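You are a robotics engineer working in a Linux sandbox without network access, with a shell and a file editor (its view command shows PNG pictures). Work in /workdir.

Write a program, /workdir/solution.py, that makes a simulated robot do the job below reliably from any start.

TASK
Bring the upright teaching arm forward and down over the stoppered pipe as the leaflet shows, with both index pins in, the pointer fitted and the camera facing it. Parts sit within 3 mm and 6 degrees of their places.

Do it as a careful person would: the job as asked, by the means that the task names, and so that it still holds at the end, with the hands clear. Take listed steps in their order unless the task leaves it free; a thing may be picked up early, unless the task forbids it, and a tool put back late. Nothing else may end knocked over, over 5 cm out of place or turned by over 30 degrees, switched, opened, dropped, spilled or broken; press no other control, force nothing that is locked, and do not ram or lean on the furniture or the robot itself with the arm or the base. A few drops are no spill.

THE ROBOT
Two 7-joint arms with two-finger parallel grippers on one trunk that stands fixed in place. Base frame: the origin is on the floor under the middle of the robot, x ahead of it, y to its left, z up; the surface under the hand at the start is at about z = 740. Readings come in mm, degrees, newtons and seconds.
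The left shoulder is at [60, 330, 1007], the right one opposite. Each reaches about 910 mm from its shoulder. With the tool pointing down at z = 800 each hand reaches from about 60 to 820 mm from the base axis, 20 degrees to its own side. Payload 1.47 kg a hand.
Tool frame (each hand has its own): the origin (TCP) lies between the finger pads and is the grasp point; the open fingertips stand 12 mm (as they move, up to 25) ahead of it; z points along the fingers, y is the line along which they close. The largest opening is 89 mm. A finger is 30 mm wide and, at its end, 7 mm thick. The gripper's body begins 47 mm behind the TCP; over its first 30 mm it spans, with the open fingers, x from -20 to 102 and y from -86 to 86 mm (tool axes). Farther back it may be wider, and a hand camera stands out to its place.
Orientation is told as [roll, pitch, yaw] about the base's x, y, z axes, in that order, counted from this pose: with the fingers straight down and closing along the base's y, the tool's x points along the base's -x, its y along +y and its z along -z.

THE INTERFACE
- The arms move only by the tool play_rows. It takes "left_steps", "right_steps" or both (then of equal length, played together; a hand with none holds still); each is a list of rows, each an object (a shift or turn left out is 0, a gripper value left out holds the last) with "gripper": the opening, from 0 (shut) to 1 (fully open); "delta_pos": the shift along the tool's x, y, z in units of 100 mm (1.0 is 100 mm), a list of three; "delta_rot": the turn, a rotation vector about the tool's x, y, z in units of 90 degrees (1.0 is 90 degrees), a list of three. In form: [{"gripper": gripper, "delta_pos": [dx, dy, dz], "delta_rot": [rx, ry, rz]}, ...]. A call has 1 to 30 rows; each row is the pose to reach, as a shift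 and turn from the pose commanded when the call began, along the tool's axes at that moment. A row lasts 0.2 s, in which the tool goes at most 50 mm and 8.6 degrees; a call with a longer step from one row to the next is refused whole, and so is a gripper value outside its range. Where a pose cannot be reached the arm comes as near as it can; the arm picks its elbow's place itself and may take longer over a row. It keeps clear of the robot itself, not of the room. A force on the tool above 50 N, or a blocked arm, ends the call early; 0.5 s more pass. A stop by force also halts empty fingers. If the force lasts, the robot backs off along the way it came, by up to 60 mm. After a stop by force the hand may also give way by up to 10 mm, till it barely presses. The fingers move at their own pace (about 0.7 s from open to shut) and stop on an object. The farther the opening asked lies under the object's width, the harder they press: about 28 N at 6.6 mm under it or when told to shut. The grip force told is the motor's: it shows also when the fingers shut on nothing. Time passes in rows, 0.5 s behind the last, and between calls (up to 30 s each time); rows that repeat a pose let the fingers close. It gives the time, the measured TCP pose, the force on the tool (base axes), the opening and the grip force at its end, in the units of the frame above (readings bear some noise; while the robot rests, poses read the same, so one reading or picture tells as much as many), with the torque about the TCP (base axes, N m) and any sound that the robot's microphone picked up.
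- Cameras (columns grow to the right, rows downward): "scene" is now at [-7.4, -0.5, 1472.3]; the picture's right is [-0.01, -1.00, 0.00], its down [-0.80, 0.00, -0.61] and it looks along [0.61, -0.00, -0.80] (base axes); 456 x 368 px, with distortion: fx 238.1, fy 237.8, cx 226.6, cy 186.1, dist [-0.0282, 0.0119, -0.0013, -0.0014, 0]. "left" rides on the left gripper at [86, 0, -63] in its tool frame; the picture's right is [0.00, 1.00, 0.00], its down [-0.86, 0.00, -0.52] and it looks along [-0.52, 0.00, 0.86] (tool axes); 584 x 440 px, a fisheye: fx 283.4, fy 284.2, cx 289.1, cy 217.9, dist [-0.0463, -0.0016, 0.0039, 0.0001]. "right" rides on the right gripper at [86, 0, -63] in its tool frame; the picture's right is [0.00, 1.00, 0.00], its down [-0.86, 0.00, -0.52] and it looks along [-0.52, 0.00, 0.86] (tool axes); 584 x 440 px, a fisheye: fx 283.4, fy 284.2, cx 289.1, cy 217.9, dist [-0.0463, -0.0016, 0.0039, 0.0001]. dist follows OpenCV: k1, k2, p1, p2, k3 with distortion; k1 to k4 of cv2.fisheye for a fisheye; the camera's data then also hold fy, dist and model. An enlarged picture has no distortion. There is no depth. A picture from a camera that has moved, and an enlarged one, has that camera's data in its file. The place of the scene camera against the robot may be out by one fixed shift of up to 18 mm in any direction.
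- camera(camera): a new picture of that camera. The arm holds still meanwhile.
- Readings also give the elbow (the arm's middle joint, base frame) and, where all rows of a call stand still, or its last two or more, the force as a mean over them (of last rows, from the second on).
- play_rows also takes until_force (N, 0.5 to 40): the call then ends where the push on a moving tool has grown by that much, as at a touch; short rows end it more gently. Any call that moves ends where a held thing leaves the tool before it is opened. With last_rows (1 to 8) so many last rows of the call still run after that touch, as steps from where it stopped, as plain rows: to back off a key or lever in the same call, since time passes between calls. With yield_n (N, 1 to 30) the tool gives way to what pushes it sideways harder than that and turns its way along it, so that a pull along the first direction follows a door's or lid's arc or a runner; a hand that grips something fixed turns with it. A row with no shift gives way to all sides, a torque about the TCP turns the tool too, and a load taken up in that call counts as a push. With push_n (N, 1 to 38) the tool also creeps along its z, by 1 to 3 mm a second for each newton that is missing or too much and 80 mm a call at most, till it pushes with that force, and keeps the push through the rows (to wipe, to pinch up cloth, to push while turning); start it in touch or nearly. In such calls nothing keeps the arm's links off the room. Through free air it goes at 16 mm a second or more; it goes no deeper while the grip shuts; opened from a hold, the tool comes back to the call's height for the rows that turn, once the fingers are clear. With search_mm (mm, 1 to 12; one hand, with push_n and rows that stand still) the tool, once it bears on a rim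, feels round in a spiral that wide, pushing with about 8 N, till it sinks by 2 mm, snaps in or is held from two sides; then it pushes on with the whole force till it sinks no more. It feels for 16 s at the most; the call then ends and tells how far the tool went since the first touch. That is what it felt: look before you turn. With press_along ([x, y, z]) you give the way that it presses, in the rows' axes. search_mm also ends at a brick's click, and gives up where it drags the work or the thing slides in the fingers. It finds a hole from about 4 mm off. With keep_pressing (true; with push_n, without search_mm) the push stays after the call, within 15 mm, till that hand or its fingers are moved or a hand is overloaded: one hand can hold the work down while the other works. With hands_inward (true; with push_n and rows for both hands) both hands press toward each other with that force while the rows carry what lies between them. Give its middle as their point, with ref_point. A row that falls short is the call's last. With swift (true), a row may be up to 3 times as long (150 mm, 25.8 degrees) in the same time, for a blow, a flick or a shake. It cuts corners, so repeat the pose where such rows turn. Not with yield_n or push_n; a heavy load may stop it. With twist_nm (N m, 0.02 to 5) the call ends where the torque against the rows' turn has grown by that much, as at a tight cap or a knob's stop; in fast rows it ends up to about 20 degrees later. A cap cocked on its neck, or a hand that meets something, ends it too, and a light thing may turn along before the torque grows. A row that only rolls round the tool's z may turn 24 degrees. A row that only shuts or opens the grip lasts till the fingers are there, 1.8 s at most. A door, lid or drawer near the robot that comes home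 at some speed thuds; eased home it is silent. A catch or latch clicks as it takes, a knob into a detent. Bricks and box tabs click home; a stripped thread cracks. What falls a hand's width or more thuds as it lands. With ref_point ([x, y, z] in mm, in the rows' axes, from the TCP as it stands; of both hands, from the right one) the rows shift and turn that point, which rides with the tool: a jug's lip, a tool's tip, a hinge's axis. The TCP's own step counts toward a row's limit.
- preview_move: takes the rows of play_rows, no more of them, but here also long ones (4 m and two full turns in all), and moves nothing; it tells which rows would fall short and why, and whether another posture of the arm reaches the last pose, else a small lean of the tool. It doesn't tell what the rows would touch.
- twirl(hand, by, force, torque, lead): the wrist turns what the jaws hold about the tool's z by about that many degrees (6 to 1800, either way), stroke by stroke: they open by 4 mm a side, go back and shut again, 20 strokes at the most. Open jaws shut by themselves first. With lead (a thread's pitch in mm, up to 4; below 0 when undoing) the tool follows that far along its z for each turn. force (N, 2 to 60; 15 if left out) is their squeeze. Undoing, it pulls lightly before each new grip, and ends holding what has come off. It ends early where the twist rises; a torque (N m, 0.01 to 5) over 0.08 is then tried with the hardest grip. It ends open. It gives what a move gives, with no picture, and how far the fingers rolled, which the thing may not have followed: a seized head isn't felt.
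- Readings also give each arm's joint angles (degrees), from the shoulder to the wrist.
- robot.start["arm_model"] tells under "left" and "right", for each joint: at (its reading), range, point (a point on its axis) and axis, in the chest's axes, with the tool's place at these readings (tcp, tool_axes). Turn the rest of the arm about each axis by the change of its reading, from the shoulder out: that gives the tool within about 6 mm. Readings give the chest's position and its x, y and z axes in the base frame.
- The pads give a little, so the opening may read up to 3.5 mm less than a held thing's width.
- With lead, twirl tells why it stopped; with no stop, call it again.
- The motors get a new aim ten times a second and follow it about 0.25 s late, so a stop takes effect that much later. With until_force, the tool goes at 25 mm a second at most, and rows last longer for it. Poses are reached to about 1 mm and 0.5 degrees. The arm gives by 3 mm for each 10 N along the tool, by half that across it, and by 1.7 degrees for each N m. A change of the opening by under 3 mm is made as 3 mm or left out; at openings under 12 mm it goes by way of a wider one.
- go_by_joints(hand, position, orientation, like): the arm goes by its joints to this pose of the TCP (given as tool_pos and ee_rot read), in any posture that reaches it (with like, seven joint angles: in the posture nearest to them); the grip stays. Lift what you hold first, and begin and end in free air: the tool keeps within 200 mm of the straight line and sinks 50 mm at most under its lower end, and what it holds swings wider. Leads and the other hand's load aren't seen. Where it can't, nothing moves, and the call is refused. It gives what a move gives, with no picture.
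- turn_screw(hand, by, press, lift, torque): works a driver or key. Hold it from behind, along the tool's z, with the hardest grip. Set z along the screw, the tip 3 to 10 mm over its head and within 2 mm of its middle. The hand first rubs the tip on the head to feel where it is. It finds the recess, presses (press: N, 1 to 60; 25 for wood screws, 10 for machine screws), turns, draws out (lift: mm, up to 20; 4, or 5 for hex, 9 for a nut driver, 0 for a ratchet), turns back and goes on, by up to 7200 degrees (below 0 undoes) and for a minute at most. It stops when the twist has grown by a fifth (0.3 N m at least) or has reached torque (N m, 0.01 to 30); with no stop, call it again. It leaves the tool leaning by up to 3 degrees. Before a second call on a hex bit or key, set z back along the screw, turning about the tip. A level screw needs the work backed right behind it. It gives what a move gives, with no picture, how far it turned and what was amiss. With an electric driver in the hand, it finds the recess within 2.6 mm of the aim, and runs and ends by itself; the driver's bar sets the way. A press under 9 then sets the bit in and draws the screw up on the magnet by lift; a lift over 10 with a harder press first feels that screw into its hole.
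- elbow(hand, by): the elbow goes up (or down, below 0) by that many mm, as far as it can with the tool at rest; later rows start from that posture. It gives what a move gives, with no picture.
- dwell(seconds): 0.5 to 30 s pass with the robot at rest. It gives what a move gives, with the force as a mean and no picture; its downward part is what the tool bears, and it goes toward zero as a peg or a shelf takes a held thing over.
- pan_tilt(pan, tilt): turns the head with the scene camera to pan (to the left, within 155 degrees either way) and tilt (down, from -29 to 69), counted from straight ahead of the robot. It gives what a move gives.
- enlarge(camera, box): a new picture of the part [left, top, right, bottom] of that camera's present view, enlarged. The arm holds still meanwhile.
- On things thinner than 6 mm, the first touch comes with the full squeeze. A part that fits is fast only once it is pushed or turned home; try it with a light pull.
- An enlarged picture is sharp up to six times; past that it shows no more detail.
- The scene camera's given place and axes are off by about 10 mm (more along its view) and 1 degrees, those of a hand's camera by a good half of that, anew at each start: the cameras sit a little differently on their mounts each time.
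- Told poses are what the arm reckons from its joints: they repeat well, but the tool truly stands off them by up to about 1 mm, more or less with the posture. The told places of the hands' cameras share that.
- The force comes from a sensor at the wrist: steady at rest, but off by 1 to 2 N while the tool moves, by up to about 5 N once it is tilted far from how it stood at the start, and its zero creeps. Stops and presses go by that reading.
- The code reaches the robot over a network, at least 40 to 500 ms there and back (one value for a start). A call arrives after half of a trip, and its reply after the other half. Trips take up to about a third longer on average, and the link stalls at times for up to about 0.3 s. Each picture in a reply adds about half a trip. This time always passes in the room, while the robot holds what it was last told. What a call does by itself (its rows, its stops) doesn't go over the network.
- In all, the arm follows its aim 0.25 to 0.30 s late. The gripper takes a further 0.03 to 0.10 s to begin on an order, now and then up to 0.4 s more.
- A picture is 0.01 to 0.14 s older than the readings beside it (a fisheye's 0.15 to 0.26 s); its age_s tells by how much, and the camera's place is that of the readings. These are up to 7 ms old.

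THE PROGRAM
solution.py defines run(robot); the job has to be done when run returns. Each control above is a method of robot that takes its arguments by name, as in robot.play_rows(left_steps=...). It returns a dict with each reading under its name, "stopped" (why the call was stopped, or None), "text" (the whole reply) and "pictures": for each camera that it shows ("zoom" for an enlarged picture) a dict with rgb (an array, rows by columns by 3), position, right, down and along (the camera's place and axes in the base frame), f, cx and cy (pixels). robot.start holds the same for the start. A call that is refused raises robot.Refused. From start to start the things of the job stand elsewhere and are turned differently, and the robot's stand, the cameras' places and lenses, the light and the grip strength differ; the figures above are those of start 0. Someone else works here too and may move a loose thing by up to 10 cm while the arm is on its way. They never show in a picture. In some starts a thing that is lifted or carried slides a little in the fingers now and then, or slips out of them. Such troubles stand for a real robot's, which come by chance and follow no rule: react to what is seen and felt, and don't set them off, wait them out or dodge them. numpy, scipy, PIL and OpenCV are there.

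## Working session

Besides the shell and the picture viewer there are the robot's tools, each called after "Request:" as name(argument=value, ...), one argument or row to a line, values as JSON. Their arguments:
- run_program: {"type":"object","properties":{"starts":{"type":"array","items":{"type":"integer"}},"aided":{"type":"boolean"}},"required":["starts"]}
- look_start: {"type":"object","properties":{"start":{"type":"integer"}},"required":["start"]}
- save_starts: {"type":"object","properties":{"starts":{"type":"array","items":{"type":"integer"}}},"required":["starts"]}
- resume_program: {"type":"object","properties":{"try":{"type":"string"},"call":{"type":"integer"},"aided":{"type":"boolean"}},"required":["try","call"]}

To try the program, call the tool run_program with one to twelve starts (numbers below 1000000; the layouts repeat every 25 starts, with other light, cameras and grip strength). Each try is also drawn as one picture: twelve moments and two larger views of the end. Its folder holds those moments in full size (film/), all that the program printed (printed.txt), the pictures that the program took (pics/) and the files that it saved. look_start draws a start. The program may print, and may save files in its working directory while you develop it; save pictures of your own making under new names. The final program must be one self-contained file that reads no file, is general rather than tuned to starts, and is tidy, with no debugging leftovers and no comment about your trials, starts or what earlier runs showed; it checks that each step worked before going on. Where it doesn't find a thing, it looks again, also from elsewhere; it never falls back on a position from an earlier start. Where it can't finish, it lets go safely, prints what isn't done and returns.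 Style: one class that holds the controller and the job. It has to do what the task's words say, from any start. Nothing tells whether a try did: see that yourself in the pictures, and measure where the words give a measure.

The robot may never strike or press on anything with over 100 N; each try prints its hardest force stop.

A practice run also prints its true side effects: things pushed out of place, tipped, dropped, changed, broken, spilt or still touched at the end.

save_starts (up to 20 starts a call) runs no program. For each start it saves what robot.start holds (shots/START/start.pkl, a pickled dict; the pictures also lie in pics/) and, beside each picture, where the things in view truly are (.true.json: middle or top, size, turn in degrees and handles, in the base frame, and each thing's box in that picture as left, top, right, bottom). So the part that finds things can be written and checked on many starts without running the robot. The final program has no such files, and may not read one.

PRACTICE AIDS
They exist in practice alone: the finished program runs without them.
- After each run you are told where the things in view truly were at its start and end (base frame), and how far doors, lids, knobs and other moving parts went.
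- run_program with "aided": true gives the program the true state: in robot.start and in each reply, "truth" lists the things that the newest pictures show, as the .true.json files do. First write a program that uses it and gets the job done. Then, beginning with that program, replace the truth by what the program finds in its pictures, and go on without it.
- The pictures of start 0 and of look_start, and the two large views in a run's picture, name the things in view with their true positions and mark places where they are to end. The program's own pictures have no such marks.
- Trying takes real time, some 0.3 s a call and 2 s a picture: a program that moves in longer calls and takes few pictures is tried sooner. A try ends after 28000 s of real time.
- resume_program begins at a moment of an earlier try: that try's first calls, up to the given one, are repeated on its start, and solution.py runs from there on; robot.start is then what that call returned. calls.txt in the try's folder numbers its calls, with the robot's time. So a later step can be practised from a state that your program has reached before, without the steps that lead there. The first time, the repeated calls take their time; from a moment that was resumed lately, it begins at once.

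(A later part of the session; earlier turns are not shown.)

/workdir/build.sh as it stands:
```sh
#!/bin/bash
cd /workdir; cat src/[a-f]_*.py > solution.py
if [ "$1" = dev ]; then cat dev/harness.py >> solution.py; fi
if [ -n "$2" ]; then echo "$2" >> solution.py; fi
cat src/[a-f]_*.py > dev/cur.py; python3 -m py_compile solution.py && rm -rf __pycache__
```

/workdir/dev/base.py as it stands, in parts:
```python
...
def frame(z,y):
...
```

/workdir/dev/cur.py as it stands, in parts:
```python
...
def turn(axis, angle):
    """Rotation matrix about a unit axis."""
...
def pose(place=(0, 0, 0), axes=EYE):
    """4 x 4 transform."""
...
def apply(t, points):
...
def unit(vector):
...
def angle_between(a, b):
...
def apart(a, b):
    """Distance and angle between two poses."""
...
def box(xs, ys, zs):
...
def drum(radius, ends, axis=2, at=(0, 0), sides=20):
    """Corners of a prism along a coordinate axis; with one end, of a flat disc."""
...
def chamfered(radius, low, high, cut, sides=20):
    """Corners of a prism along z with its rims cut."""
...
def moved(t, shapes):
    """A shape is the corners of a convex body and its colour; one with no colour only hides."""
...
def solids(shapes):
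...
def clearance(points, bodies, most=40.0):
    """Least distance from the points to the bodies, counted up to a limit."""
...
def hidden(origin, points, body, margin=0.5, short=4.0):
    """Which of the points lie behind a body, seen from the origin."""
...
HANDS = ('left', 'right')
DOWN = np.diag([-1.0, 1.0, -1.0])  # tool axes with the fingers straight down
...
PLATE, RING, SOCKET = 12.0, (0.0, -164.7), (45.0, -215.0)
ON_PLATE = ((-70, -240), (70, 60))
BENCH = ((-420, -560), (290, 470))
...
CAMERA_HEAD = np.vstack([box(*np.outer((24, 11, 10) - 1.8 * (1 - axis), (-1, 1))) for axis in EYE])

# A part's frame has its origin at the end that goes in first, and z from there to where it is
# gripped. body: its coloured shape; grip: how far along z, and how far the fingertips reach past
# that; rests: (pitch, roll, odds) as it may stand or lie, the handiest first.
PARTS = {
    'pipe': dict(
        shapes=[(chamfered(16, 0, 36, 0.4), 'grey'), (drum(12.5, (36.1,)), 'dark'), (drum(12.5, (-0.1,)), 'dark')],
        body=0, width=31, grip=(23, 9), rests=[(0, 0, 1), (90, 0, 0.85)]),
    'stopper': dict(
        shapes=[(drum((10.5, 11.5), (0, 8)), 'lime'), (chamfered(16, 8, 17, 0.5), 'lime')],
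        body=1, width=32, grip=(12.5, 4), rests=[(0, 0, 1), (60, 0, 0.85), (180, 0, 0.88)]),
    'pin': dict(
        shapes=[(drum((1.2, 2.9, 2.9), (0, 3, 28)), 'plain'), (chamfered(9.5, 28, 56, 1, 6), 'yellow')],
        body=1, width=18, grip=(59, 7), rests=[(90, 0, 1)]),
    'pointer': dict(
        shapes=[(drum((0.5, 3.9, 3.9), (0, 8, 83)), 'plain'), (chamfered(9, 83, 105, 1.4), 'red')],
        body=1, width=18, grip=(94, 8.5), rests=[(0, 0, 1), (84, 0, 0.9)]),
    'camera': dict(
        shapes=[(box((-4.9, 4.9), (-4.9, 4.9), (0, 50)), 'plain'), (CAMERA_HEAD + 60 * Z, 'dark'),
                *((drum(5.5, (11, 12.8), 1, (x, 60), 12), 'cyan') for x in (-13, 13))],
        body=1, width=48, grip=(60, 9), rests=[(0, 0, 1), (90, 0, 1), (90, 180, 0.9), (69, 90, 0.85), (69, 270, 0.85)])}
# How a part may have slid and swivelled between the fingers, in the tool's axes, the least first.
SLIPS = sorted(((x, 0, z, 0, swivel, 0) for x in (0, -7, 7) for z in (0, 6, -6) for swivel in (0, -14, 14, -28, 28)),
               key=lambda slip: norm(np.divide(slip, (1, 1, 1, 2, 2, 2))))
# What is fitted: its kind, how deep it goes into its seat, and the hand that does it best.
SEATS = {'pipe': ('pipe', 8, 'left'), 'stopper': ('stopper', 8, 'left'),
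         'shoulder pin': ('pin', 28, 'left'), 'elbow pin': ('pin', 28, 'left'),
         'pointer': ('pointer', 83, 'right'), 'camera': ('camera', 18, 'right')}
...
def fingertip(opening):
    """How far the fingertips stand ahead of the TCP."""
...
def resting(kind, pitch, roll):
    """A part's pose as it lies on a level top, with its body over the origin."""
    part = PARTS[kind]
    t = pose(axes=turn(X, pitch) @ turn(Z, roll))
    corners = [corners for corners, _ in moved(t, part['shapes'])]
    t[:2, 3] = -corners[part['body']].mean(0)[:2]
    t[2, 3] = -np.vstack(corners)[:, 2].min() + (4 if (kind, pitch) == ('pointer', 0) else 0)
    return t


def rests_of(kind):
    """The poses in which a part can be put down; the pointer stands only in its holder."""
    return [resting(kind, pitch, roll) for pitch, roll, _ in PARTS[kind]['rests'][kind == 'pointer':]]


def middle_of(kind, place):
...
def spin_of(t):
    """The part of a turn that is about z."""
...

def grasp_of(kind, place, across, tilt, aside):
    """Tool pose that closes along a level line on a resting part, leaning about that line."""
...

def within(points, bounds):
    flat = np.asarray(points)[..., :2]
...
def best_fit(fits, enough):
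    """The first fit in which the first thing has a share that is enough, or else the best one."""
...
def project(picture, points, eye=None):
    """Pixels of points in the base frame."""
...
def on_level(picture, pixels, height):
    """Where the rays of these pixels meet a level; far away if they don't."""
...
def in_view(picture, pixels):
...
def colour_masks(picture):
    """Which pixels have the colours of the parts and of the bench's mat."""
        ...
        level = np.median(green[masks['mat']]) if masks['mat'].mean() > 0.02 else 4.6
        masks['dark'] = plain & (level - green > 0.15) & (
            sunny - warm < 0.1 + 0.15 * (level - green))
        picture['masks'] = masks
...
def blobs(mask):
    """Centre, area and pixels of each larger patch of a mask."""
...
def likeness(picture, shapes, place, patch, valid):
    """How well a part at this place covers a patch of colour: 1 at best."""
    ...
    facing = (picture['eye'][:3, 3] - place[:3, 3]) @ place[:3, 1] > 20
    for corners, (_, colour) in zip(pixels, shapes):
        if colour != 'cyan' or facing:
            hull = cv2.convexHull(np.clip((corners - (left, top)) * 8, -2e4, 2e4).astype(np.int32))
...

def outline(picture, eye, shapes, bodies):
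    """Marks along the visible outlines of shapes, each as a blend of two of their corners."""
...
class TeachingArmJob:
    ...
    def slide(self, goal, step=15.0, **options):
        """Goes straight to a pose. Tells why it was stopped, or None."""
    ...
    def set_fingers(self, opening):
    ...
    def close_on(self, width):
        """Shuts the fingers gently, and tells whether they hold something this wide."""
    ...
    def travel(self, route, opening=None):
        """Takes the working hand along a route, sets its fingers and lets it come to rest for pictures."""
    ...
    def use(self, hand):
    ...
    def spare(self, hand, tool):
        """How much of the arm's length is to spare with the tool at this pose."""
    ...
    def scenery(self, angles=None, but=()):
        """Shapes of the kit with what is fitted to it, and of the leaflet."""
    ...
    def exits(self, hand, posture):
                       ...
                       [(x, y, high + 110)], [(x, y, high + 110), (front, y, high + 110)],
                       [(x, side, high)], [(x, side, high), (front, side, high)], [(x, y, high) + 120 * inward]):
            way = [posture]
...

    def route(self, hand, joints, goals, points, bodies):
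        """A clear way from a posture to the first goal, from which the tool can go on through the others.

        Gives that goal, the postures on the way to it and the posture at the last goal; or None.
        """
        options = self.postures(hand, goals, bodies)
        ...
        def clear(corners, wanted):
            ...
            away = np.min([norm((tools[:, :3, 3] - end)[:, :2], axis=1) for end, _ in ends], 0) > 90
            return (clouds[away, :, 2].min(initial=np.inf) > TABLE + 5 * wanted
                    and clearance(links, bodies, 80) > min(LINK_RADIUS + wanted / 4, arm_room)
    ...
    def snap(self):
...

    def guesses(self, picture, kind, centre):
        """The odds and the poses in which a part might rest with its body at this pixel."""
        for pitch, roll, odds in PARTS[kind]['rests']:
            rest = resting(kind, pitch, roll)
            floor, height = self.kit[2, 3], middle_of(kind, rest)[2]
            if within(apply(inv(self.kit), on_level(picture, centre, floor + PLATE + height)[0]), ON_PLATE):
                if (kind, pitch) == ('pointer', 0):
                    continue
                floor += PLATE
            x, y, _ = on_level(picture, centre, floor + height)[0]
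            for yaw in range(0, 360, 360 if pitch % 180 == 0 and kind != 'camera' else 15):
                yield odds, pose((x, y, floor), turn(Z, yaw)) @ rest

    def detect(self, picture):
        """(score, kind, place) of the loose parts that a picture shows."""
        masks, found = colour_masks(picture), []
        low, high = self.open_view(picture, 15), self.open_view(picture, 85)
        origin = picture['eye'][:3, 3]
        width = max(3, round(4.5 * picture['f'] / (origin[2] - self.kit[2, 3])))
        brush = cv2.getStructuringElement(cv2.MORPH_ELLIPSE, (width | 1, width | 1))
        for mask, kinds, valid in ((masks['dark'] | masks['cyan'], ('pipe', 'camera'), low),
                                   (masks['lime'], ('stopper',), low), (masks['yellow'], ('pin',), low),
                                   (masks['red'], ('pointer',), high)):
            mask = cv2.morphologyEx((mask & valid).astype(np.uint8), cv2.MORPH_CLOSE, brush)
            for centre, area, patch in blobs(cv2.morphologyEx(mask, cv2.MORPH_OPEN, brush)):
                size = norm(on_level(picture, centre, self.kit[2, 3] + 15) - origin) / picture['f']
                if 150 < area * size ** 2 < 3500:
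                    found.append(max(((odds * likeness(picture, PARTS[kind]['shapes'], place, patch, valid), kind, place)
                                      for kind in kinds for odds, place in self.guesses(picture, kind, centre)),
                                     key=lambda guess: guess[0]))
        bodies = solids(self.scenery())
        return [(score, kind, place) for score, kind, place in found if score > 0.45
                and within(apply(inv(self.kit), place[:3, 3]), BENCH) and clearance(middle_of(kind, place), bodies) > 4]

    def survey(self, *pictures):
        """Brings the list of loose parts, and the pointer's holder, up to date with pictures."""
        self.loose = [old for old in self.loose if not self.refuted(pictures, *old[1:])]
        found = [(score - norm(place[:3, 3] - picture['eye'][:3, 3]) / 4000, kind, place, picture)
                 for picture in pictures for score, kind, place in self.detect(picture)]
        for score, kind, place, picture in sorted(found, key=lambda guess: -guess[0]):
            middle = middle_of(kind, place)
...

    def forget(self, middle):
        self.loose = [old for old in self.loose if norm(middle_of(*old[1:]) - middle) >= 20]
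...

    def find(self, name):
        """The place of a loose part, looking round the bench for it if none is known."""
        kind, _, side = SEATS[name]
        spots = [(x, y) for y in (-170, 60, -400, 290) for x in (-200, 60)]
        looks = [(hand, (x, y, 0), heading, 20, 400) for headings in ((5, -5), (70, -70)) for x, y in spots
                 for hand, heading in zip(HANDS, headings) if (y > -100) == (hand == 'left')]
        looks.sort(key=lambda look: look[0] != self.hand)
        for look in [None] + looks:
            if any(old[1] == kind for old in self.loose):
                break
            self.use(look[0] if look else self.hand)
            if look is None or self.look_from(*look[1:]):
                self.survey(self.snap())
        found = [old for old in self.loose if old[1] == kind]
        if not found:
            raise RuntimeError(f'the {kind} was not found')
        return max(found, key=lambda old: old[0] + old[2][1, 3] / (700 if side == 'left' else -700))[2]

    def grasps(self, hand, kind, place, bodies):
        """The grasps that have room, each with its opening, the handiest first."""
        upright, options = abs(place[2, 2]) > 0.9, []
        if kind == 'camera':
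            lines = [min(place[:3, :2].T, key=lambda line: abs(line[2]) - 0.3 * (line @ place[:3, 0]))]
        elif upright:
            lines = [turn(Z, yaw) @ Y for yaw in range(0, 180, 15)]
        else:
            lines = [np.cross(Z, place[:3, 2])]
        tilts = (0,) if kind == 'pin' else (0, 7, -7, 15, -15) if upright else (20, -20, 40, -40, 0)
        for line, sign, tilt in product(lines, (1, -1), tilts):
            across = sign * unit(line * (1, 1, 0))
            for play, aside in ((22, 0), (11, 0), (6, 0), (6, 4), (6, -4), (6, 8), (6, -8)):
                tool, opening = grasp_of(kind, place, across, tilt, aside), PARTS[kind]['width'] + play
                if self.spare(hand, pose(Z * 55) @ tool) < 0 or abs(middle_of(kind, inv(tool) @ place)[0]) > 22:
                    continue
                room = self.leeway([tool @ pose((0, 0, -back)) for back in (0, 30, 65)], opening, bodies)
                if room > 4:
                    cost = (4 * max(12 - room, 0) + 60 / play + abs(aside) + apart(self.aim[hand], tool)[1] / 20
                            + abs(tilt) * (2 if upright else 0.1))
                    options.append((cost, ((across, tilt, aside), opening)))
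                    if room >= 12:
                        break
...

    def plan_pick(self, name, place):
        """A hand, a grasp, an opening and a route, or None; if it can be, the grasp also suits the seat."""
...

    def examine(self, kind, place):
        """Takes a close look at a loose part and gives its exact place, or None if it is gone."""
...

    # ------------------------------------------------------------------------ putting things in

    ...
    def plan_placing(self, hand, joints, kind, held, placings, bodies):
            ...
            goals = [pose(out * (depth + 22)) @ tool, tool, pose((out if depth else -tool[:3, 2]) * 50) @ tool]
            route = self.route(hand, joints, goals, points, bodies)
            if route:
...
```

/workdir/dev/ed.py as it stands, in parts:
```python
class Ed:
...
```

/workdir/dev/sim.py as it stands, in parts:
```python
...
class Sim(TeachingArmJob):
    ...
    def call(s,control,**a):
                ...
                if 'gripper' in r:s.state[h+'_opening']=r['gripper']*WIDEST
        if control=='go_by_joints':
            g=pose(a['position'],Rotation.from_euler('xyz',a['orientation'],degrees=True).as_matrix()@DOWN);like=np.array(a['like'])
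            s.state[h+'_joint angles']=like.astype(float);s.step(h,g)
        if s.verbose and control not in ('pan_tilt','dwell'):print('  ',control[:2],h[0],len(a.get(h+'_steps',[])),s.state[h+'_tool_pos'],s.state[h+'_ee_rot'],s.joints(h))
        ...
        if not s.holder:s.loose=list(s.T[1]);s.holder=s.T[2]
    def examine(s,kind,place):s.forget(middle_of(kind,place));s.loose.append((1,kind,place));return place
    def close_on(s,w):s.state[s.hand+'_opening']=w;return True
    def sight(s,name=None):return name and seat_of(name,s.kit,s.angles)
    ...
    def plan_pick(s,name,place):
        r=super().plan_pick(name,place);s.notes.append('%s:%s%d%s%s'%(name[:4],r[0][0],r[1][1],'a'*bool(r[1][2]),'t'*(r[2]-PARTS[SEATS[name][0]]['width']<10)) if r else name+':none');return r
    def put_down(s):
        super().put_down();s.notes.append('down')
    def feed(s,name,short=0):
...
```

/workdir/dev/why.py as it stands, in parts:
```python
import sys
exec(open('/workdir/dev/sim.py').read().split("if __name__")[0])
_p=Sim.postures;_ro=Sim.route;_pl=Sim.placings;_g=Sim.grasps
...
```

View /workdir/m.png

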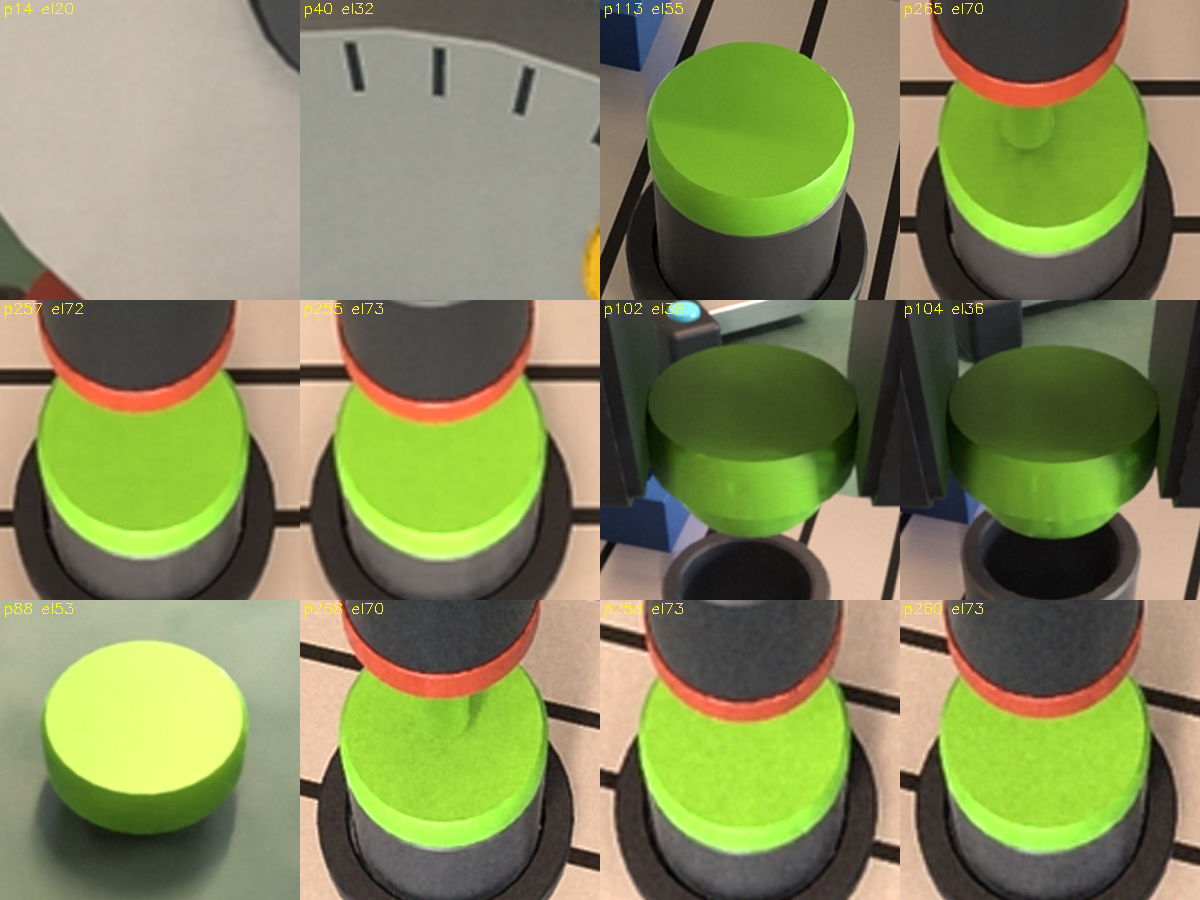

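```bash
cd /workdir && export OMP_NUM_THREADS=1; grep -h "fit.* examine" runs/02[4-7]*/log.txt | sed -E "s/.*\['([a-z]+)'.*share \[ *([0-9.]+).*/\1 \2/" | awk '{a[$1]=a[$1]" "int($2)} END{for(k in a)print k,a[k]}' | cut -c1-700
cat > dev/t_ref.py <<'X'
# colour evidence at the true places of parts, over all recorded pictures
exec(open('/workdir/dev/show.py').read().split("if __name__")[0])
import os,collections
def true_place(t,z0):
    k=t['name'].split()[-1];c=np.array(t['centre'],float)
    pitch=90 if t['tilt']>45 else 0
    yaw={'pin':t['yaw'],'camera':t['yaw']+90*(pitch>0)}.get(k,0)
    r=pose(axes=turn(Z,yaw))@resting(k,pitch,0)
    mid=apply(r,(0,0,max(c[:,2].max() for c,_ in PARTS[k]['shapes'])/2))
    return k,pose((c[0]-mid[0],c[1]-mid[1],z0))@r
if __name__=='__main__':
  S=collections.defaultdict(list)
  for f in sorted(glob.glob('/workdir/runs/02[5-7]*/dev.pkl')):
    run=f.split('/')[-2];d=load(run);j=job_for(d);n1=sorted(d['states'])[1];bodies=solids(j.scenery())
    for n,p in d['pics'].items():
        if p['camera']=='scene' or n>n1:continue
        p['eye']=p['tool']@d['eye'][p['camera']];m=colour_masks(p)
        for t in p['truth']:
            if t['name'].split()[-1] not in PARTS or t['name']=='yellow hose plug':continue
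            k,pl=true_place(t,d['kit'][2,3]);pts=middle_of(k,pl)+box((-5,0,5),(-5,0,5),(-3,3));u=project(p,pts)
            if in_view(p,u).all() and not any(hidden(p['eye'][:3,3],pts,b,3).any() for b in bodies+p['fingers']):
                c,r=u.round().astype(int).T;mk=m['dark']|m['cyan'] if k in('pipe','camera') else m[PARTS[k]['shapes'][1][1]]
                S[k].append((mk[r,c].mean(),run,n))
  for k,v in S.items():
    a=np.array([x[0] for x in v]);print(k,len(a),np.histogram(a,[0,.1,.2,.3,.5,.8,1.01])[0],[x[1:] for x in v if x[0]<.3][:8])
X
python3 dev/t_ref.py
```

```text
camera  79 23 79 64 67 64 57 57 57 73 72 73 84 84 84 61 61 61 72 74 69 70 67 70 80 80 80 75 73 73 67 69 67 91 91 91 82 82 83 81 81 81 62 64 58 82 82 82 65 65 65 77 78 75
pipe  80 83 84 88 85 83 83 86 86 86 78 83
stopper  91 88 90 89 85 90 90 88 92 91 91 88 34 32 35 37 37
pin  76 77 76 74 74 76 71 71 70 79 79 78 75 77 76 81 81 37 74 74 74 76 83 75 82 82 80 79 79 80 79 79 79 76 76 76 75 75 73 76 76 84 71 71 71 76 76 76 79 79 35 76 76 74 74 72 72 75 74 74 80 80 74 40 41 74 71 73 71
pointer  82 79 82 76 82 78 80 81 82 80
pin 224 [  0   0   1   5  18 200] [('027_start28', 27)]
pipe 82 [ 0  0  1  0  4 77] [('026_start6', 7)]
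stopper 91 [ 0  0  0  0  0 91] []
camera 90 [ 1  1  0  0  4 84] [('025_start5', 34), ('027_start28', 21)]
pointer 99 [ 0  0  0  0  2 97] []
```

```bash
cd /workdir && export OMP_NUM_THREADS=1; cp -r src dev/src_v2; cat dev/ed.py; python3 - <<'X'
exec(open('dev/ed.py').read())
# ---- models
B.between("# A part's frame has its origin","# How a part may have slid",'''# A part's frame has its origin at the end that goes in first, and z from there to where it is
# gripped. body: its coloured shape; grip: how far along z, and how far the fingertips reach past
# that; rests: (pitch, roll, odds) as it may stand or lie, the handiest first.
PARTS = {
    'pipe': dict(
        shapes=[(chamfered(16, 0, 36, 0.4), 'grey'), (drum(12.5, (36.1,)), 'dark'), (drum(12.5, (-0.1,)), 'dark')],
        body=0, colour='dark', grip=(23, 9), rests=[(0, 0, 1), (90, 0, 0.9)]),
    'stopper': dict(
        shapes=[(drum((10.5, 11.5), (0, 8)), 'lime'), (chamfered(16, 8, 17, 0.5), 'lime'),
                (drum(10.5, (-0.1,)), 'plain')],
        body=1, colour='lime', grip=(12.5, 4), rests=[(0, 0, 1), (55, 0, 0.9), (90, 0, 0.9), (180, 0, 0.9)]),
    'pin': dict(
        shapes=[(drum((1.2, 2.9, 2.9), (0, 3, 28)), 'plain'), (chamfered(9.5, 28, 56, 1, 6), 'yellow')],
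        body=1, colour='yellow', grip=(59, 7), rests=[(90, 0, 1), (180, 0, 0.8)]),
    'pointer': dict(
        shapes=[(drum((0.5, 3.9, 3.9), (0, 8, 83)), 'plain'), (chamfered(9, 83, 105, 1.4), 'red')],
        body=1, colour='red', grip=(94, 8.5), rests=[(0, 0, 1), (86, 0, 0.9)]),
    'camera': dict(
        shapes=[(box((-4.9, 4.9), (-4.9, 4.9), (0, 50)), 'plain'), (CAMERA_HEAD + 60 * Z, 'dark'),
                *((drum(5.5, (11, 12.8), 1, (x, 60), 12), 'cyan') for x in (-13, 13))],
        body=1, colour='dark', grip=(60, 9),
        rests=[(0, 0, 1), (90, 0, 1), (90, 180, 0.9), (69, 90, 0.85), (69, 270, 0.85), (180, 0, 0.8)])}
''')
B.between("def grasp_of(","def within(",'''def corners_of(kind, place):
    return np.vstack([corners for corners, _ in moved(place, PARTS[kind]['shapes'])])


def girth(kind, held):
    """How wide a part is between the fingers, given its pose in the tool's frame."""
    return np.ptp(corners_of(kind, held)[:, 1])


def grasp_of(kind, place, across, tilt, aside):
    """Tool pose that closes along a level line on a resting part, leaning about that line."""
    (along, inset), corners = PARTS[kind]['grip'], corners_of(kind, place)
    point = middle_of(kind, place) if kind == 'pin' and tilt else apply(place, (0, 0, along))
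    if abs(across @ place[:3, 2]) > 0.7:  # by its ends
        point = (corners.min(0) + corners.max(0)) / 2
    axes = turn(across, tilt) @ np.c_[np.cross(Z, across), across, -Z]
    # A leaning pad reaches the part with its lower corner, which has to stay off the bench.
    slope, height = axes[2, 0], point[2] - corners[:, 2].min() - 1.5
    shift = aside + np.sign(slope) * max(9 * abs(slope), 15 - height / (2 * abs(slope) + 1e-9))
    inset = min(inset, (height + shift * slope - 15 * abs(slope)) / -axes[2, 2])
    return pose(point, axes) @ pose((shift, 0, inset - fingertip(np.ptp(corners @ across))))


''')
B.rep("""    part = PARTS[kind]
    t = pose(axes=turn(X, pitch) @ turn(Z, roll))
    corners = [corners for corners, _ in moved(t, part['shapes'])]
    t[:2, 3] = -corners[part['body']].mean(0)[:2]
    t[2, 3] = -np.vstack(corners)[:, 2].min() + (4 if (kind, pitch) == ('pointer', 0) else 0)
    return t
""","""    t = pose(axes=turn(X, pitch) @ turn(Z, roll))
    floor = corners_of(kind, t)[:, 2].min() - (4 if (kind, pitch) == ('pointer', 0) else 0)
    return pose((*-middle_of(kind, t)[:2], -floor)) @ t
""")
B.rep("""    return [resting(kind, pitch, roll) for pitch, roll, _ in PARTS[kind]['rests'][kind == 'pointer':]]""",
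"""    return [resting(kind, pitch, roll) for pitch, roll, _ in PARTS[kind]['rests'][kind == 'pointer':]
            if pitch < 180]""")
C.rep("""        masks['dark'] = plain & (level - green > 0.15) & (
            sunny - warm < 0.1 + 0.15 * (level - green))""","""        dim = level - green
        masks['dark'] = plain & (dim > 0.15) & (sunny - warm < 0.1 + 0.15 * dim) | masks['cyan']""")
C.rep("""    for corners, (_, colour) in zip(pixels, shapes):
        if colour != 'cyan' or facing:""","""    for corners, (_, colour) in zip(pixels, shapes[:2] + shapes[2:] * int(facing)):
        if colour != 'plain' or not label.any():""") if False else None
# ---- seeing
E.between("    def guesses(","    def forget(",'''    def guesses(self, picture, kind, centre):
        """For each way that a part may rest with its body at this pixel: the odds and its likely poses."""
        for pitch, roll, odds in PARTS[kind]['rests']:
            rest = resting(kind, pitch, roll)
            floor, height = self.kit[2, 3], middle_of(kind, rest)[2]
            if within(apply(inv(self.kit), on_level(picture, centre, floor + PLATE + height)[0]), ON_PLATE):
                if (kind, pitch) == ('pointer', 0):
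                    continue
                floor += PLATE
            x, y, _ = on_level(picture, centre, floor + height)[0]
            yaws = range(0, 360, 360 if pitch % 180 == 0 and kind != 'camera' else 15)
            yield odds, [pose((x, y, floor), turn(Z, yaw)) @ rest for yaw in yaws]

    def detect(self, picture):
        """(score, kind, place) of the parts that the patches of colour in a picture may be."""
        masks, found = colour_masks(picture), []
        low, high = self.open_view(picture, 15), self.open_view(picture, 85)
        origin = picture['eye'][:3, 3]
        width = max(3, round(4.5 * picture['f'] / (origin[2] - self.kit[2, 3])))
        brush = cv2.getStructuringElement(cv2.MORPH_ELLIPSE, (width | 1, width | 1))
        for kind, part in PARTS.items():
            valid = high if kind == 'pointer' else low
            mask = cv2.morphologyEx((masks[part['colour']] & valid).astype(np.uint8), cv2.MORPH_CLOSE, brush)
            for centre, area, patch in blobs(cv2.morphologyEx(mask, cv2.MORPH_OPEN, brush)):
                distance = norm(on_level(picture, centre, self.kit[2, 3] + 15) - origin)
                if not 150 < area * (distance / picture['f']) ** 2 < 3500:
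                    continue
                for odds, places in self.guesses(picture, kind, centre):
                    scores = [likeness(picture, part['shapes'], place, patch, valid) for place in places]
                    found.append((odds * max(scores) - distance / 4000, kind, places[np.argmax(scores)]))
        bodies = solids(self.scenery())
        return [(score, kind, place) for score, kind, place in sorted(found, key=lambda guess: -guess[0])
                if score > 0.2 and within(apply(inv(self.kit), place[:3, 3]), BENCH)
                and clearance(middle_of(kind, place), bodies) > 4]

    def survey(self, *pictures):
        """Brings the list of loose parts, and the pointer's holder, up to date with pictures."""
        bodies = solids(self.scenery())
        self.loose = [old for old in self.loose if not refuted(pictures, bodies, *old[1:])]
        found = [(*guess, picture) for picture in pictures for guess in self.detect(picture)]
        for score, kind, place, picture in sorted(found, key=lambda guess: -guess[0]):
            middle, best, others = middle_of(kind, place), 0.35, []
            sight = unit(middle - picture['eye'][:3, 3])
            for old in self.loose:
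                off = middle_of(*old[1:]) - middle
                alike = PARTS[old[1]]['colour'] == PARTS[kind]['colour']
                if norm(np.cross(off, sight) if alike else off) < 16:
                    best = max(best, old[0])
                else:
                    others.append(old)
            known = [old[1] for old in others] + [SEATS[name][0] for name in self.fitted]
            if known.count(kind) >= [seat[0] for seat in SEATS.values()].count(kind):
                score *= 0.6  # the kit has no more of these
            if score > best and not refuted(pictures, bodies, kind, place):
                self.loose = others + [(score, kind, place)]
                if kind == 'pointer' and place[2, 2] > 0.9:
                    self.find_holder(picture, place)

''')
C.rep('''def outline(picture''','''def refuted(pictures, bodies, kind, place):
    """Whether most pictures with a clear view of a part's place show none of its colour there."""
    points, votes = middle_of(kind, place) + box((-5, 0, 5), (-5, 0, 5), (-3, 3)), 0
    for picture in pictures:
        pixels = project(picture, points)
        if in_view(picture, pixels).all() and not any(
                hidden(picture['eye'][:3, 3], points, body, 3).any() for body in bodies + picture['fingers']):
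            columns, rows = pixels.round().astype(int).T
            votes += 1 if colour_masks(picture)[PARTS[kind]['colour']][rows, columns].mean() > 0.15 else -1.5
    return votes < 0


def outline(picture''')
X
./build.sh dev; cat > dev/t_sur.py <<'X'
# replay the first survey of recorded runs and compare with the truth
exec(open('/workdir/dev/t_ref.py').read().split("if __name__=='__main__':\n  S")[0])
import time
def one(f):
    run=f.split('/')[-2];d=load(run);j=job_for(d);n1=sorted(d['states'])[1]
    P=[p for n,p in d['pics'].items() if p['camera']!='scene' and n<=n1];T={}
    for p in P:
        p['eye']=p['tool']@d['eye'][p['camera']]
        for t in p['truth']:
            if t['name'].split()[-1] in PARTS:T[t['name'],tuple(np.round(np.array(t['centre'])/5))]=true_place(t,d['kit'][2,3])
    t0=time.time();j.survey(*P);out=[];T=list(T.values());used=set()
    for s,k,pl in j.loose:
        e=[norm(middle_of(k,pl)-middle_of(*t)) if t[0]==k else 999 for t in T];i=int(np.argmin(e))
        ok=e[i]<15;used|={i for i,x in enumerate(e) if x<15}
        ang=angle_between(pl[:3,2],T[i][1][:3,2]) if k!='camera' else apart(pl,T[i][1])[1]
        out.append('%s%.2f/%.0f'%(k[:3],s,e[i])+('/%.0fdeg'%ang if ang>15 else '') if ok else 'PHANTOM %s %.2f %s'%(k,s,middle_of(k,pl).round()))
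    return '%s %.0fs '%(run,time.time()-t0)+' '.join(out)+' '+' '.join('MISS %s %s'%(t[0],middle_of(*t).round()) for i,t in enumerate(T) if i not in used)
from multiprocessing import Pool
with Pool(2) as P:
    for l in P.imap(one,sorted(glob.glob('/workdir/runs/%s*/dev.pkl'%sys.argv[1]))):print(l,flush=True)
X
python3 dev/t_sur.py '02[5-7]'
```

```text
class Ed:
    def __init__(s,p):s.p='/workdir/'+p;s.s=open(s.p).read()
    def rep(s,a,b,n=1):
        assert s.s.count(a)>=1,('missing',a)
        assert n==0 or s.s.count(a)==n,('count',s.s.count(a),a)
        s.s=s.s.replace(a,b);open(s.p,'w').write(s.s);return s
    def between(s,a,b,new):
        i=s.s.index(a);j=s.s.index(b,i+1) if b else len(s.s);s.s=s.s[:i]+new+s.s[j:];open(s.p,'w').write(s.s);return s
A,B,C,D,E,F=(Ed('src/'+n) for n in ('a_head.py','b_models.py','c_vision.py','d_motion.py','e_seeing.py','f_job.py'))
025_start1 2s pin0.81/1 poi0.72/0 pip0.71/1 pin0.66/1 sto0.63/4/55deg cam0.55/2 
025_start2 3s pin0.75/1 cam0.74/0 pip0.72/2 poi0.70/2 pin0.67/1 sto0.56/12/90deg 
025_start4 2s pin0.76/1 poi0.75/1 pin0.75/2 pip0.71/3 cam0.60/3 sto0.56/4 
025_start5 2s poi0.85/1 pin0.81/3 pin0.76/2 pip0.67/3 cam0.60/2/91deg sto0.58/5 
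026_start10 2s poi0.81/2 pip0.78/1 pin0.75/3 pin0.69/2 cam0.63/3 sto0.51/10 
026_start25 2s pin0.80/1 poi0.78/2 pin0.75/1 pip0.63/1 sto0.53/2 cam0.53/1 
026_start34 2s poi0.75/1 cam0.73/2 pin0.73/3/174deg pin0.71/1 pip0.65/2 sto0.56/2 
026_start6 2s pin0.80/2 pin0.78/1 poi0.70/3 pip0.64/2 cam0.58/2 sto0.52/6 
026_start7 2s poi0.78/1 pip0.71/2 pin0.64/1 pin0.64/2 sto0.57/3 cam0.54/1 
026_start8 2s poi0.81/1 pin0.75/2 pin0.72/1 pip0.72/1 cam0.57/1 sto0.54/5 
027_start28 2s poi0.76/0 pin0.76/2 pin0.76/1 pip0.70/0 sto0.55/5/55deg cam0.54/2/94deg 
027_start36 2s poi0.74/1 pip0.74/0 pin0.73/1 pin0.68/1 sto0.55/5/55deg cam0.51/2/86deg 
027_start50 2s poi0.79/2 pin0.75/2 pin0.71/1 pip0.65/2 cam0.55/1 sto0.55/2 
027_start59 2s pin0.72/2 cam0.71/0 pin0.70/1/174deg pip0.70/2 poi0.68/1 sto0.56/3 
027_start7 2s poi0.78/1 pip0.71/1 pin0.66/2 pin0.64/1 sto0.56/3 cam0.55/1 
```

```bash
cd /workdir && export OMP_NUM_THREADS=1; python3 - <<'X'
exec(open('dev/ed.py').read())
C.rep("""    for corners, (_, colour) in zip(pixels, shapes):
        if colour != 'cyan' or facing:""","""    for index, (corners, (_, colour)) in enumerate(zip(pixels, shapes)):
        if index < 2 or colour == 'cyan' and facing:""")
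F.between("    def find(self, name):","    def plan_pick(",'''    def find(self, name):
        """The place of a loose part. If none is known, looks under the hand and then round the bench."""
        kind, _, side = SEATS[name]
        below = apply(inv(self.kit), self.tool(self.hand)[:3, 3]) * (1, 1, 0)
        spots = [(x, y, 0) for y in (-170, 60, -400, 290) for x in (-200, 60)]
        looks = [(hand, spot, heading, 20, 400) for headings in ((5, -5), (70, -70)) for spot in spots
                 for hand, heading in zip(HANDS, headings) if (spot[1] > -100) == (hand == 'left')]
        looks.sort(key=lambda look: look[0] != self.hand)
        for look in [(self.hand, below, heading, 25, 300) for heading in (0, 70, -70)] + looks:
            if any(old[1] == kind for old in self.loose):
                break
            self.use(look[0])
            if self.look_from(*look[1:]):
                self.survey(self.snap())
        found = [old for old in self.loose if old[1] == kind]
        if not found:
            raise RuntimeError(f'the {kind} was not found')
        return max(found, key=lambda old: old[0] + old[2][1, 3] / (700 if side == 'left' else -700))[2]

    def grasps(self, hand, kind, place, bodies):
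        """The grasps that have room, each with its opening, the handiest first."""
        axis, options = place[:3, 2], []
        if kind == 'camera':
            lines = [min(place[:3, :2].T, key=lambda line: abs(line[2]) - 0.3 * (line @ place[:3, 0]))]
        elif abs(axis[2]) > 0.9:
            lines = [turn(Z, yaw) @ Y for yaw in range(0, 180, 15)]
        else:
            lines = [np.cross(Z, axis)] + [axis] * bool(abs(axis[2]) < 0.2 and kind != 'pointer')
        ready = abs(axis[2]) < 0.9 if kind == 'pin' else axis[2] > 0.9  # it need not be tipped on the way
        tilts = (0, 7, -7, 15, -15, 35, -35) if ready else (20, -20, 40, -40, 0, 55, -55)
        for line, sign, tilt in product(lines, (1, -1), tilts):
            across = sign * unit(line * (1, 1, 0))
            for play, aside in ((22, 0), (11, 0), (6, 0), (6, 4), (6, -4), (6, 8), (6, -8), (10, 12), (10, -12)):
                tool = grasp_of(kind, place, across, tilt, aside)
                held = inv(tool) @ place
                if (self.spare(hand, pose(Z * 55) @ tool) < 0 or abs(middle_of(kind, held)[0]) > 22
                        or corners_of(kind, held)[:, 2].min() < -40):
                    continue
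                opening = girth(kind, held) + play
                room = self.leeway([tool @ pose((0, 0, -back)) for back in (0, 30, 65)], opening, bodies)
                if room > 4:
                    cost = (4 * max(12 - room, 0) + 60 / play + abs(aside) + apart(self.aim[hand], tool)[1] / 20
                            + abs(tilt) * (2 if ready else 0.1) + 60 * abs(across @ axis))
                    options.append((cost, ((across, tilt, aside), opening)))
                    if room >= 12:
                        break
        return [grasp for _, grasp in sorted(options, key=lambda option: option[0])]

''')
F.between("    def examine(self, kind, place):","    # ------------------------------------------------------------------------ putting",'''    def examine(self, kind, place, pictures, lean=0.5):
        """Fits a loose part to close pictures, as it was thought to be and in the other ways it may rest.

        Gives its place and the share of its outline that bears this out.
        """
        middle = middle_of(kind, place)
        guesses = [guess for picture in pictures for _, sort, guess in self.detect(picture)
                   if sort == kind and norm(middle_of(kind, guess) - middle) < 35]
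        things = []
        for guess in guesses + [place]:
            spin = 0 if abs(guess[2, 2]) > 0.99 and kind != 'camera' else 10
            frame, play = pose(middle_of(kind, guess)), lean + (kind == 'pointer')
            things += [(kind, frame @ pose(axes=turn(Z, yaw)) @ inv(frame) @ guess, frame,
                        (5, 5, 0.4 * lean, play, play, spin)) for yaw in {0, -spin, spin}]
        found = best_fit((self.refine(pictures, [thing], reaches=(7, 4, 2, 1)) for thing in things), 0.85)
        return found.places[0], found.shares[0]

    def study(self, kind, place):
        """Looks at a doubtful part from several sides. Gives its place, or None if it is not there."""
        middle, wide, close = middle_of(kind, place), [], []
        spot = apply(inv(self.kit), middle)
        self.use('left' if middle[1] > -100 else 'right')
        for heading, slant in ((0, 35), (70, 30), (-70, 30), (140, 20), (-140, 20), (30, 55), (-30, 55)):
            if len(close) < 3 and self.look_from(spot, heading, slant, 200):
                wide.append(self.snap())
                close += self.zoom((middle, 140))
        self.forget(middle)
        self.survey(*wide)
        place, share = self.examine(kind, place, close, 12)
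        if share < 0.35:
            return None
        self.forget(middle_of(kind, place))
        self.loose.append((1, kind, place))
        return place

    def take(self, name, grasp, opening, place):
        """Feels its way to a grasp and shuts the fingers on the part. Tells whether it has it."""
        kind, hover = SEATS[name][0], self.aim[self.hand]
        self.slide(grasp @ pose((0, 0, -45)))
        if self.slide(grasp, 4, until_force=6) or not self.close_on(girth(kind, inv(grasp) @ place)):
            self.set_fingers(opening)
            self.slide(hover)
            return False
        self.name, self.kind, self.source = name, kind, place
        self.held = inv(self.tool(self.hand)) @ place
        return True

    def fetch(self, name):
        """Finds a part, looks at it again from just above, and picks it up."""
        kind, studied = SEATS[name][0], None
        for _ in range(8):
            place = self.find(name)
            plan = self.plan_pick(name, place)
            if plan is None and place is studied:
                self.forget(middle_of(kind, place))
                raise RuntimeError(f'the {kind} lies out of reach')
            if plan is None:
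                studied = self.study(kind, place)
                continue
            hand, (across, tilt, aside), opening, route = plan
            self.use(hand)
            self.travel(route, opening)
            middle = middle_of(kind, place)
            seen, share = self.examine(kind, place, self.zoom((middle, 130)))
            if share < 0.55:
                if place is not studied:
                    studied = self.study(kind, place)
                    continue
                seen = place
            self.forget(middle)
            self.loose.append((0.9, kind, seen))
            twist = apart(seen, place)[1] if kind == 'camera' else angle_between(seen[:3, 2], place[:3, 2])
            if norm(middle_of(kind, seen) - middle) > 15 or twist > 20:
                continue
            if kind == 'camera' or abs(seen[2, 2]) < 0.9:
                across = unit(spin_of(seen @ inv(place)) @ across)
            grasp = grasp_of(kind, seen, across, tilt, aside)
            if self.leeway([grasp], opening, self.obstacles(hand, seen)) < 2:
                continue
            if self.take(name, grasp, opening, seen):
                self.forget(middle_of(kind, seen))
                self.shift(Z * 55, 8)
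                return
            print(f'The fingers missed the {kind}.')
            studied = self.study(kind, seen)
        raise RuntimeError(f'the {kind} could not be picked up')

''')
X
grep -n "width" src/*.py | grep -v "^src/e_" | cut -c1-170
```

```text
src/d_motion.py:72:    def close_on(self, width):
src/d_motion.py:74:        self.set_fingers(width + 5)
src/d_motion.py:76:        return abs(self.opening() - width + 0.5) < 3.5
src/f_job.py:185:                                   PARTS[kind]['width'] + 8, bodies)
src/f_job.py:195:        points = self.hull(PARTS[kind]['width'], kind, held)
src/f_job.py:326:                self.set_fingers(PARTS[kind]['width'] + 9)
src/f_job.py:393:        width, (along, inset) = PARTS[kind]['width'], PARTS[kind]['grip']
src/f_job.py:394:        grips = [pose((0, 0, fingertip(width) + along - inset), turn(Z, spin) @ DOWN) @ pose((aside, 0, 0))
src/f_job.py:396:        grip = self.return_to(name, grips, (width + 8, width + 18))
src/f_job.py:397:        self.set_fingers(width + 18)
src/f_job.py:404:        self.take(name, place @ grip, width + 18, place)
src/f_job.py:455:        depth, radii, width = ((-3, (75,), 40), (32, (64, 58), 31.5), (0, (17,), 24))[joint]
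src/f_job.py:456:        opening, options = width + 16, []
src/f_job.py:474:        if self.slide(arc[0], 5, until_force=6) or not self.close_on(width):
src/f_job.py:481:        self.set_fingers(width + 6)
```

```bash
cd /workdir && export OMP_NUM_THREADS=1; python3 - <<'X'
exec(open('dev/ed.py').read())
F.rep("""                                   PARTS[kind]['width'] + 8, bodies)""","""                                   girth(kind, held) + 8, bodies)""")
F.rep("self.hull(PARTS[kind]['width'], kind, held)","self.hull(girth(kind, held), kind, held)")
F.rep("self.set_fingers(PARTS[kind]['width'] + 9)","self.set_fingers(self.opening() + 9)")
F.rep("""        width, (along, inset) = PARTS[kind]['width'], PARTS[kind]['grip']
""","""        width, (along, inset) = girth(kind, pose(axes=turn(Z, 90))), PARTS[kind]['grip']
""")
F.rep("""        self.take(name, place @ grip, width + 18, place)
""","""        if not self.take(name, place @ grip, width + 18, place):
            raise RuntimeError(f'the fingers missed the {name}')
""")
B.rep("""    return [resting(kind, pitch, roll) for pitch, roll, _ in PARTS[kind]['rests'][kind == 'pointer':]
            if pitch < 180]""","""    return [resting(kind, pitch, roll) for pitch, roll, _ in PARTS[kind]['rests'][kind == 'pointer':]]""")
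D.rep("abs(self.opening() - width + 0.5) < 3.5","abs(self.opening() - width + 0.5) < 4")
S=Ed('dev/sim.py')
S.rep("    def examine(s,kind,place):s.forget(middle_of(kind,place));s.loose.append((1,kind,place));return place\n","    def examine(s,kind,place,*a):return place,1\n    def study(s,kind,place):s.notes.append('study');return place\n")
S.rep("'t'*(r[2]-PARTS[SEATS[name][0]]['width']<10))","'t'*(r[2]-girth(SEATS[name][0],inv(grasp_of(SEATS[name][0],place,*r[1]))@place)<10)+'e'*bool(abs(r[1][0]@place[:3,2])>.7))")
S.rep("        if control=='go_by_joints':\n","        if control=='go_by_joints':\n            if s.held is not None:s.top=max(getattr(s,'top',0),corners_of(s.kind,pose(a['position'],Rotation.from_euler('xyz',a['orientation'],degrees=True).as_matrix()@DOWN)@s.held)[:,2].min()-740)\n")
S.rep("    def put_down(s):\n","    def carry(s,rests):\n        s.top=0;t0=s.n;r=super().carry(rests)\n        if r:s.notes.append('^%d'%s.top)\n        return r\n    def put_down(s):\n")
X
./build.sh dev; python3 dev/sim.py 0 | cut -c1-230
```

```text
multiprocessing.pool.RemoteTraceback: 
"""
Traceback (most recent call last):
  File "/workdir/dev/sim.py", line 107, in go2
    def go2(a):return go(*a)
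                      ~~^^^^
  File "/workdir/dev/sim.py", line 105, in go
    with contextlib.redirect_stdout(sys.stdout if verbose else o):j.work()
                                                                  ~~~~~~^^
  File "<string>", line 1675, in work
  File "/workdir/dev/sim.py", line 82, in persist
    return step(*a)
  File "<string>", line 1551, in install
  File "<string>", line 1411, in bring
  File "<string>", line 1257, in fetch
  File "/workdir/dev/sim.py", line 70, in plan_pick
    r=super().plan_pick(name,place);s.notes.append('%s:%s%d%s%s'%(name[:4],r[0][0],r[1][1],'a'*bool(r[1][2]),'t'*(r[2]-girth(SEATS[name][0],inv(grasp_of(SEATS[name][0],place,*r[1]))@place)<10)+'e'*bool(abs(r[1][0]@place[:3,2])>.7)) if r else name+':none');return r
                                                                                                             ~~~^^~~~~~~~~~~~~~~~~~~~~~~~~~~~~~~~~~~~~~~~~~~~~~~~~~~~~~~~~~~~~~~~~~~~~~~~~~~~~~~
TypeError: can't multiply sequence by non-int of type 'numpy.bool'
"""

The above exception was the direct cause of the following exception:

Traceback (most recent call last):
  File "/workdir/dev/sim.py", line 113, in <module>
    for l in P.imap(go2,[(n,int(s)) for s in sys.argv[1:] for n in range(12)]):print(l,flush=True)
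             ~~~~~~^^^^^^^^^^^^^^^^^^^^^^^^^^^^^^^^^^^^^^^^^^^^^^^^^^^^^^^^^^^
TypeError: can't multiply sequence by non-int of type 'numpy.bool'
```

```bash
cd /workdir && export OMP_NUM_THREADS=1; sed -i "s/'t'\*(r\[2\]/'t'*bool(r[2]/" dev/sim.py; python3 dev/sim.py 0 | cut -c1-230
```

```text
0/0 14s cpu3 n257 pipe:l0 ^220 stop:l-7t ^155 shou:l0 ^96 elbo:l0 ^148 short12.5 poin:r0 ^187 came:l-40a ^205 down came:r0 ^199 | OK 
1/0 10s cpu2 n250 pipe:l0 ^110 stop:l0 ^134 shou:l0 ^96 elbo:l0 ^148 short12.5 poin:r0 ^167 came:r-20 ^231 down came:r0 ^199 | OK 
2/0 11s cpu2 n246 pipe:l0 ^127 stop:l7 ^123 shou:l0 ^96 elbo:l0 ^147 short12.5 poin:r0 ^187 came:r-20 ^121 down came:r0 ^185 | OK 
3/0 9s cpu1 n229 pipe:l0 ^220 stop:l7 ^123 shou:l0 ^96 elbo:l0at ^147 short17 poin:r0 ^167 came:r0 ^185 | OK 
4/0 14s cpu3 n265 pipe:l0 ^353 stop:l0 ^116 shou:l0 ^96 elbo:l0 ^148 short12.5 poin:r0 ^187 came:r0 ^130 down came:r-20 ^86 down came:r0 ^204 | OK 
5/0 11s cpu2 n228 pipe:l0 ^220 stop:l-7 ^123 shou:l0 ^96 elbo:l0 ^147 short12.5 poin:r0 ^187 came:r7 ^185 | OK 
6/0 11s cpu1 n262 pipe:l0 ^110 stop:l0 ^119 shou:l0 ^96 elbo:l0 ^148 short12.5 poin:r0 ^167 came:r0 ^22 down came:r-20 ^86 down came:r0 ^204 | OK 
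7/0 11s cpu1 n240 pipe:l0 ^220 stop:l7 ^226 shou:l0 ^96 elbo:l0 ^147 short12.5 poin:r0 ^187 came:r-20at ^231 down came:r0 ^202 | OK 
8/0 11s cpu2 n247 pipe:l0 ^110 stop:l0 ^116 shou:l0 ^96 elbo:l0 ^148 short12.5 poin:r0 ^188 came:r-20 ^351 down came:r0 ^204 | OK 
9/0 13s cpu3 n264 pipe:l0 ^118 stop:l-7 ^134 shou:l0 ^96 elbo:l0 ^147 short12.5 poin:r0 ^187 came:r0 ^124 down came:r40 ^121 down came:r0 ^185 | OK 
10/0 9s cpu1 n250 pipe:l0 ^119 stop:l0 ^127 shou:l0 ^96 elbo:l0 ^148 short12.5 poin:r0 ^167 came:r-20 ^231 down came:r0 ^199 | OK 
11/0 9s cpu1 n238 pipe:l0 ^110 stop:l0 ^139 shou:l0at ^232 elbo:l0 ^148 short12.5 poin:r0 ^187 came:r0 ^185 | OK 
```

```bash
cd /workdir && export OMP_NUM_THREADS=1; python3 - <<'X'
exec(open('dev/ed.py').read())
D.rep("def route(self, hand, joints, goals, points, bodies):","def route(self, hand, joints, goals, points, bodies, floor=100):")
D.rep("""        Gives that goal, the postures on the way to it and the posture at the last goal; or None.
""","""        Away from its ends it keeps about the floor's height over the bench.
        Gives that goal, the postures on the way to it and the posture at the last goal; or None.
""")
D.rep("TABLE + 5 * wanted","TABLE + min(floor, 5 * wanted)")
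D.rep("""                       [(x, side, high)], [(x, side, high), (front, side, high)], [(x, y, high) + 120 * inward]):""",
"""                       [(x, side, high)], [(x, side, high), (front, side, high)], [(x, y, high) + 120 * inward],
                       [(front, y, z + 35)], [(x, y - 90, z)], [(x, y - 90, z), (front, y - 90, z)]):""")
F.rep("route = self.route(hand, joints, goals, points, bodies)","route = self.route(hand, joints, goals, points, bodies, 35)")
X
./build.sh dev; python3 dev/sim.py 0 | cut -c1-230
```

```text
0/0 12s cpu2 n253 pipe:l0 ^220 stop:l-7t ^155 shou:l0 ^96 elbo:l0 ^148 short12.5 poin:r0 ^167 came:l-40a ^205 down came:r0 ^75 | OK 
1/0 11s cpu2 n244 pipe:l0 ^41 stop:l0 ^116 shou:l0 ^96 elbo:l0 ^148 short12.5 poin:r0 ^167 came:r-20 ^231 down came:r0 ^78 | OK 
2/0 13s cpu2 n242 pipe:l0 ^76 stop:l7 ^116 shou:l0 ^96 elbo:l0 ^147 short12.5 poin:r0 ^167 came:r-20 ^121 down came:r0 ^75 | OK 
3/0 8s cpu1 n226 pipe:l0 ^69 stop:l7 ^117 shou:l0 ^96 elbo:l0at ^147 short17 poin:r0 ^167 came:r0 ^81 | OK 
4/0 12s cpu2 n259 pipe:l0 ^150 stop:l0 ^116 shou:l0 ^96 elbo:l0 ^148 short12.5 poin:r0 ^167 came:r0 ^124 down came:r-20 ^121 down came:r0 ^75 | OK 
5/0 11s cpu2 n223 pipe:l0 ^220 stop:l-7 ^104 shou:l0 ^96 elbo:l0 ^147 short12.5 poin:r0 ^187 came:r7 ^75 | OK 
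6/0 10s cpu1 n256 pipe:l0 ^60 stop:l0 ^116 shou:l0 ^96 elbo:l0 ^148 short12.5 poin:r0 ^167 came:r0 ^22 down came:r-20 ^121 down came:r0 ^75 | OK 
7/0 9s cpu1 n239 pipe:l0 ^60 stop:l7 ^69 shou:l0 ^96 elbo:l0 ^147 short12.5 poin:r0 ^167 came:r-20at ^121 down came:r0 ^75 | OK 
8/0 10s cpu2 n241 pipe:l0 ^41 stop:l0 ^116 shou:l0 ^96 elbo:l0 ^148 short12.5 poin:r0 ^167 came:r-20 ^121 down came:r0 ^75 | OK 
9/0 14s cpu3 n254 pipe:l0 ^110 stop:l-7 ^116 shou:l0 ^96 elbo:l0 ^147 short12.5 poin:r0 ^167 came:r0 ^124 down came:r40 ^121 down came:r0 ^75 | OK 
10/0 9s cpu1 n243 pipe:l0 ^57 stop:l0 ^104 shou:l0 ^96 elbo:l0 ^148 short12.5 poin:r0 ^167 came:r-20 ^121 down came:r0 ^80 | OK 
11/0 8s cpu1 n231 pipe:l0 ^41 stop:l0 ^116 shou:l0at ^232 elbo:l0 ^148 short12.5 poin:r0 ^167 came:r0 ^71 | OK 
```

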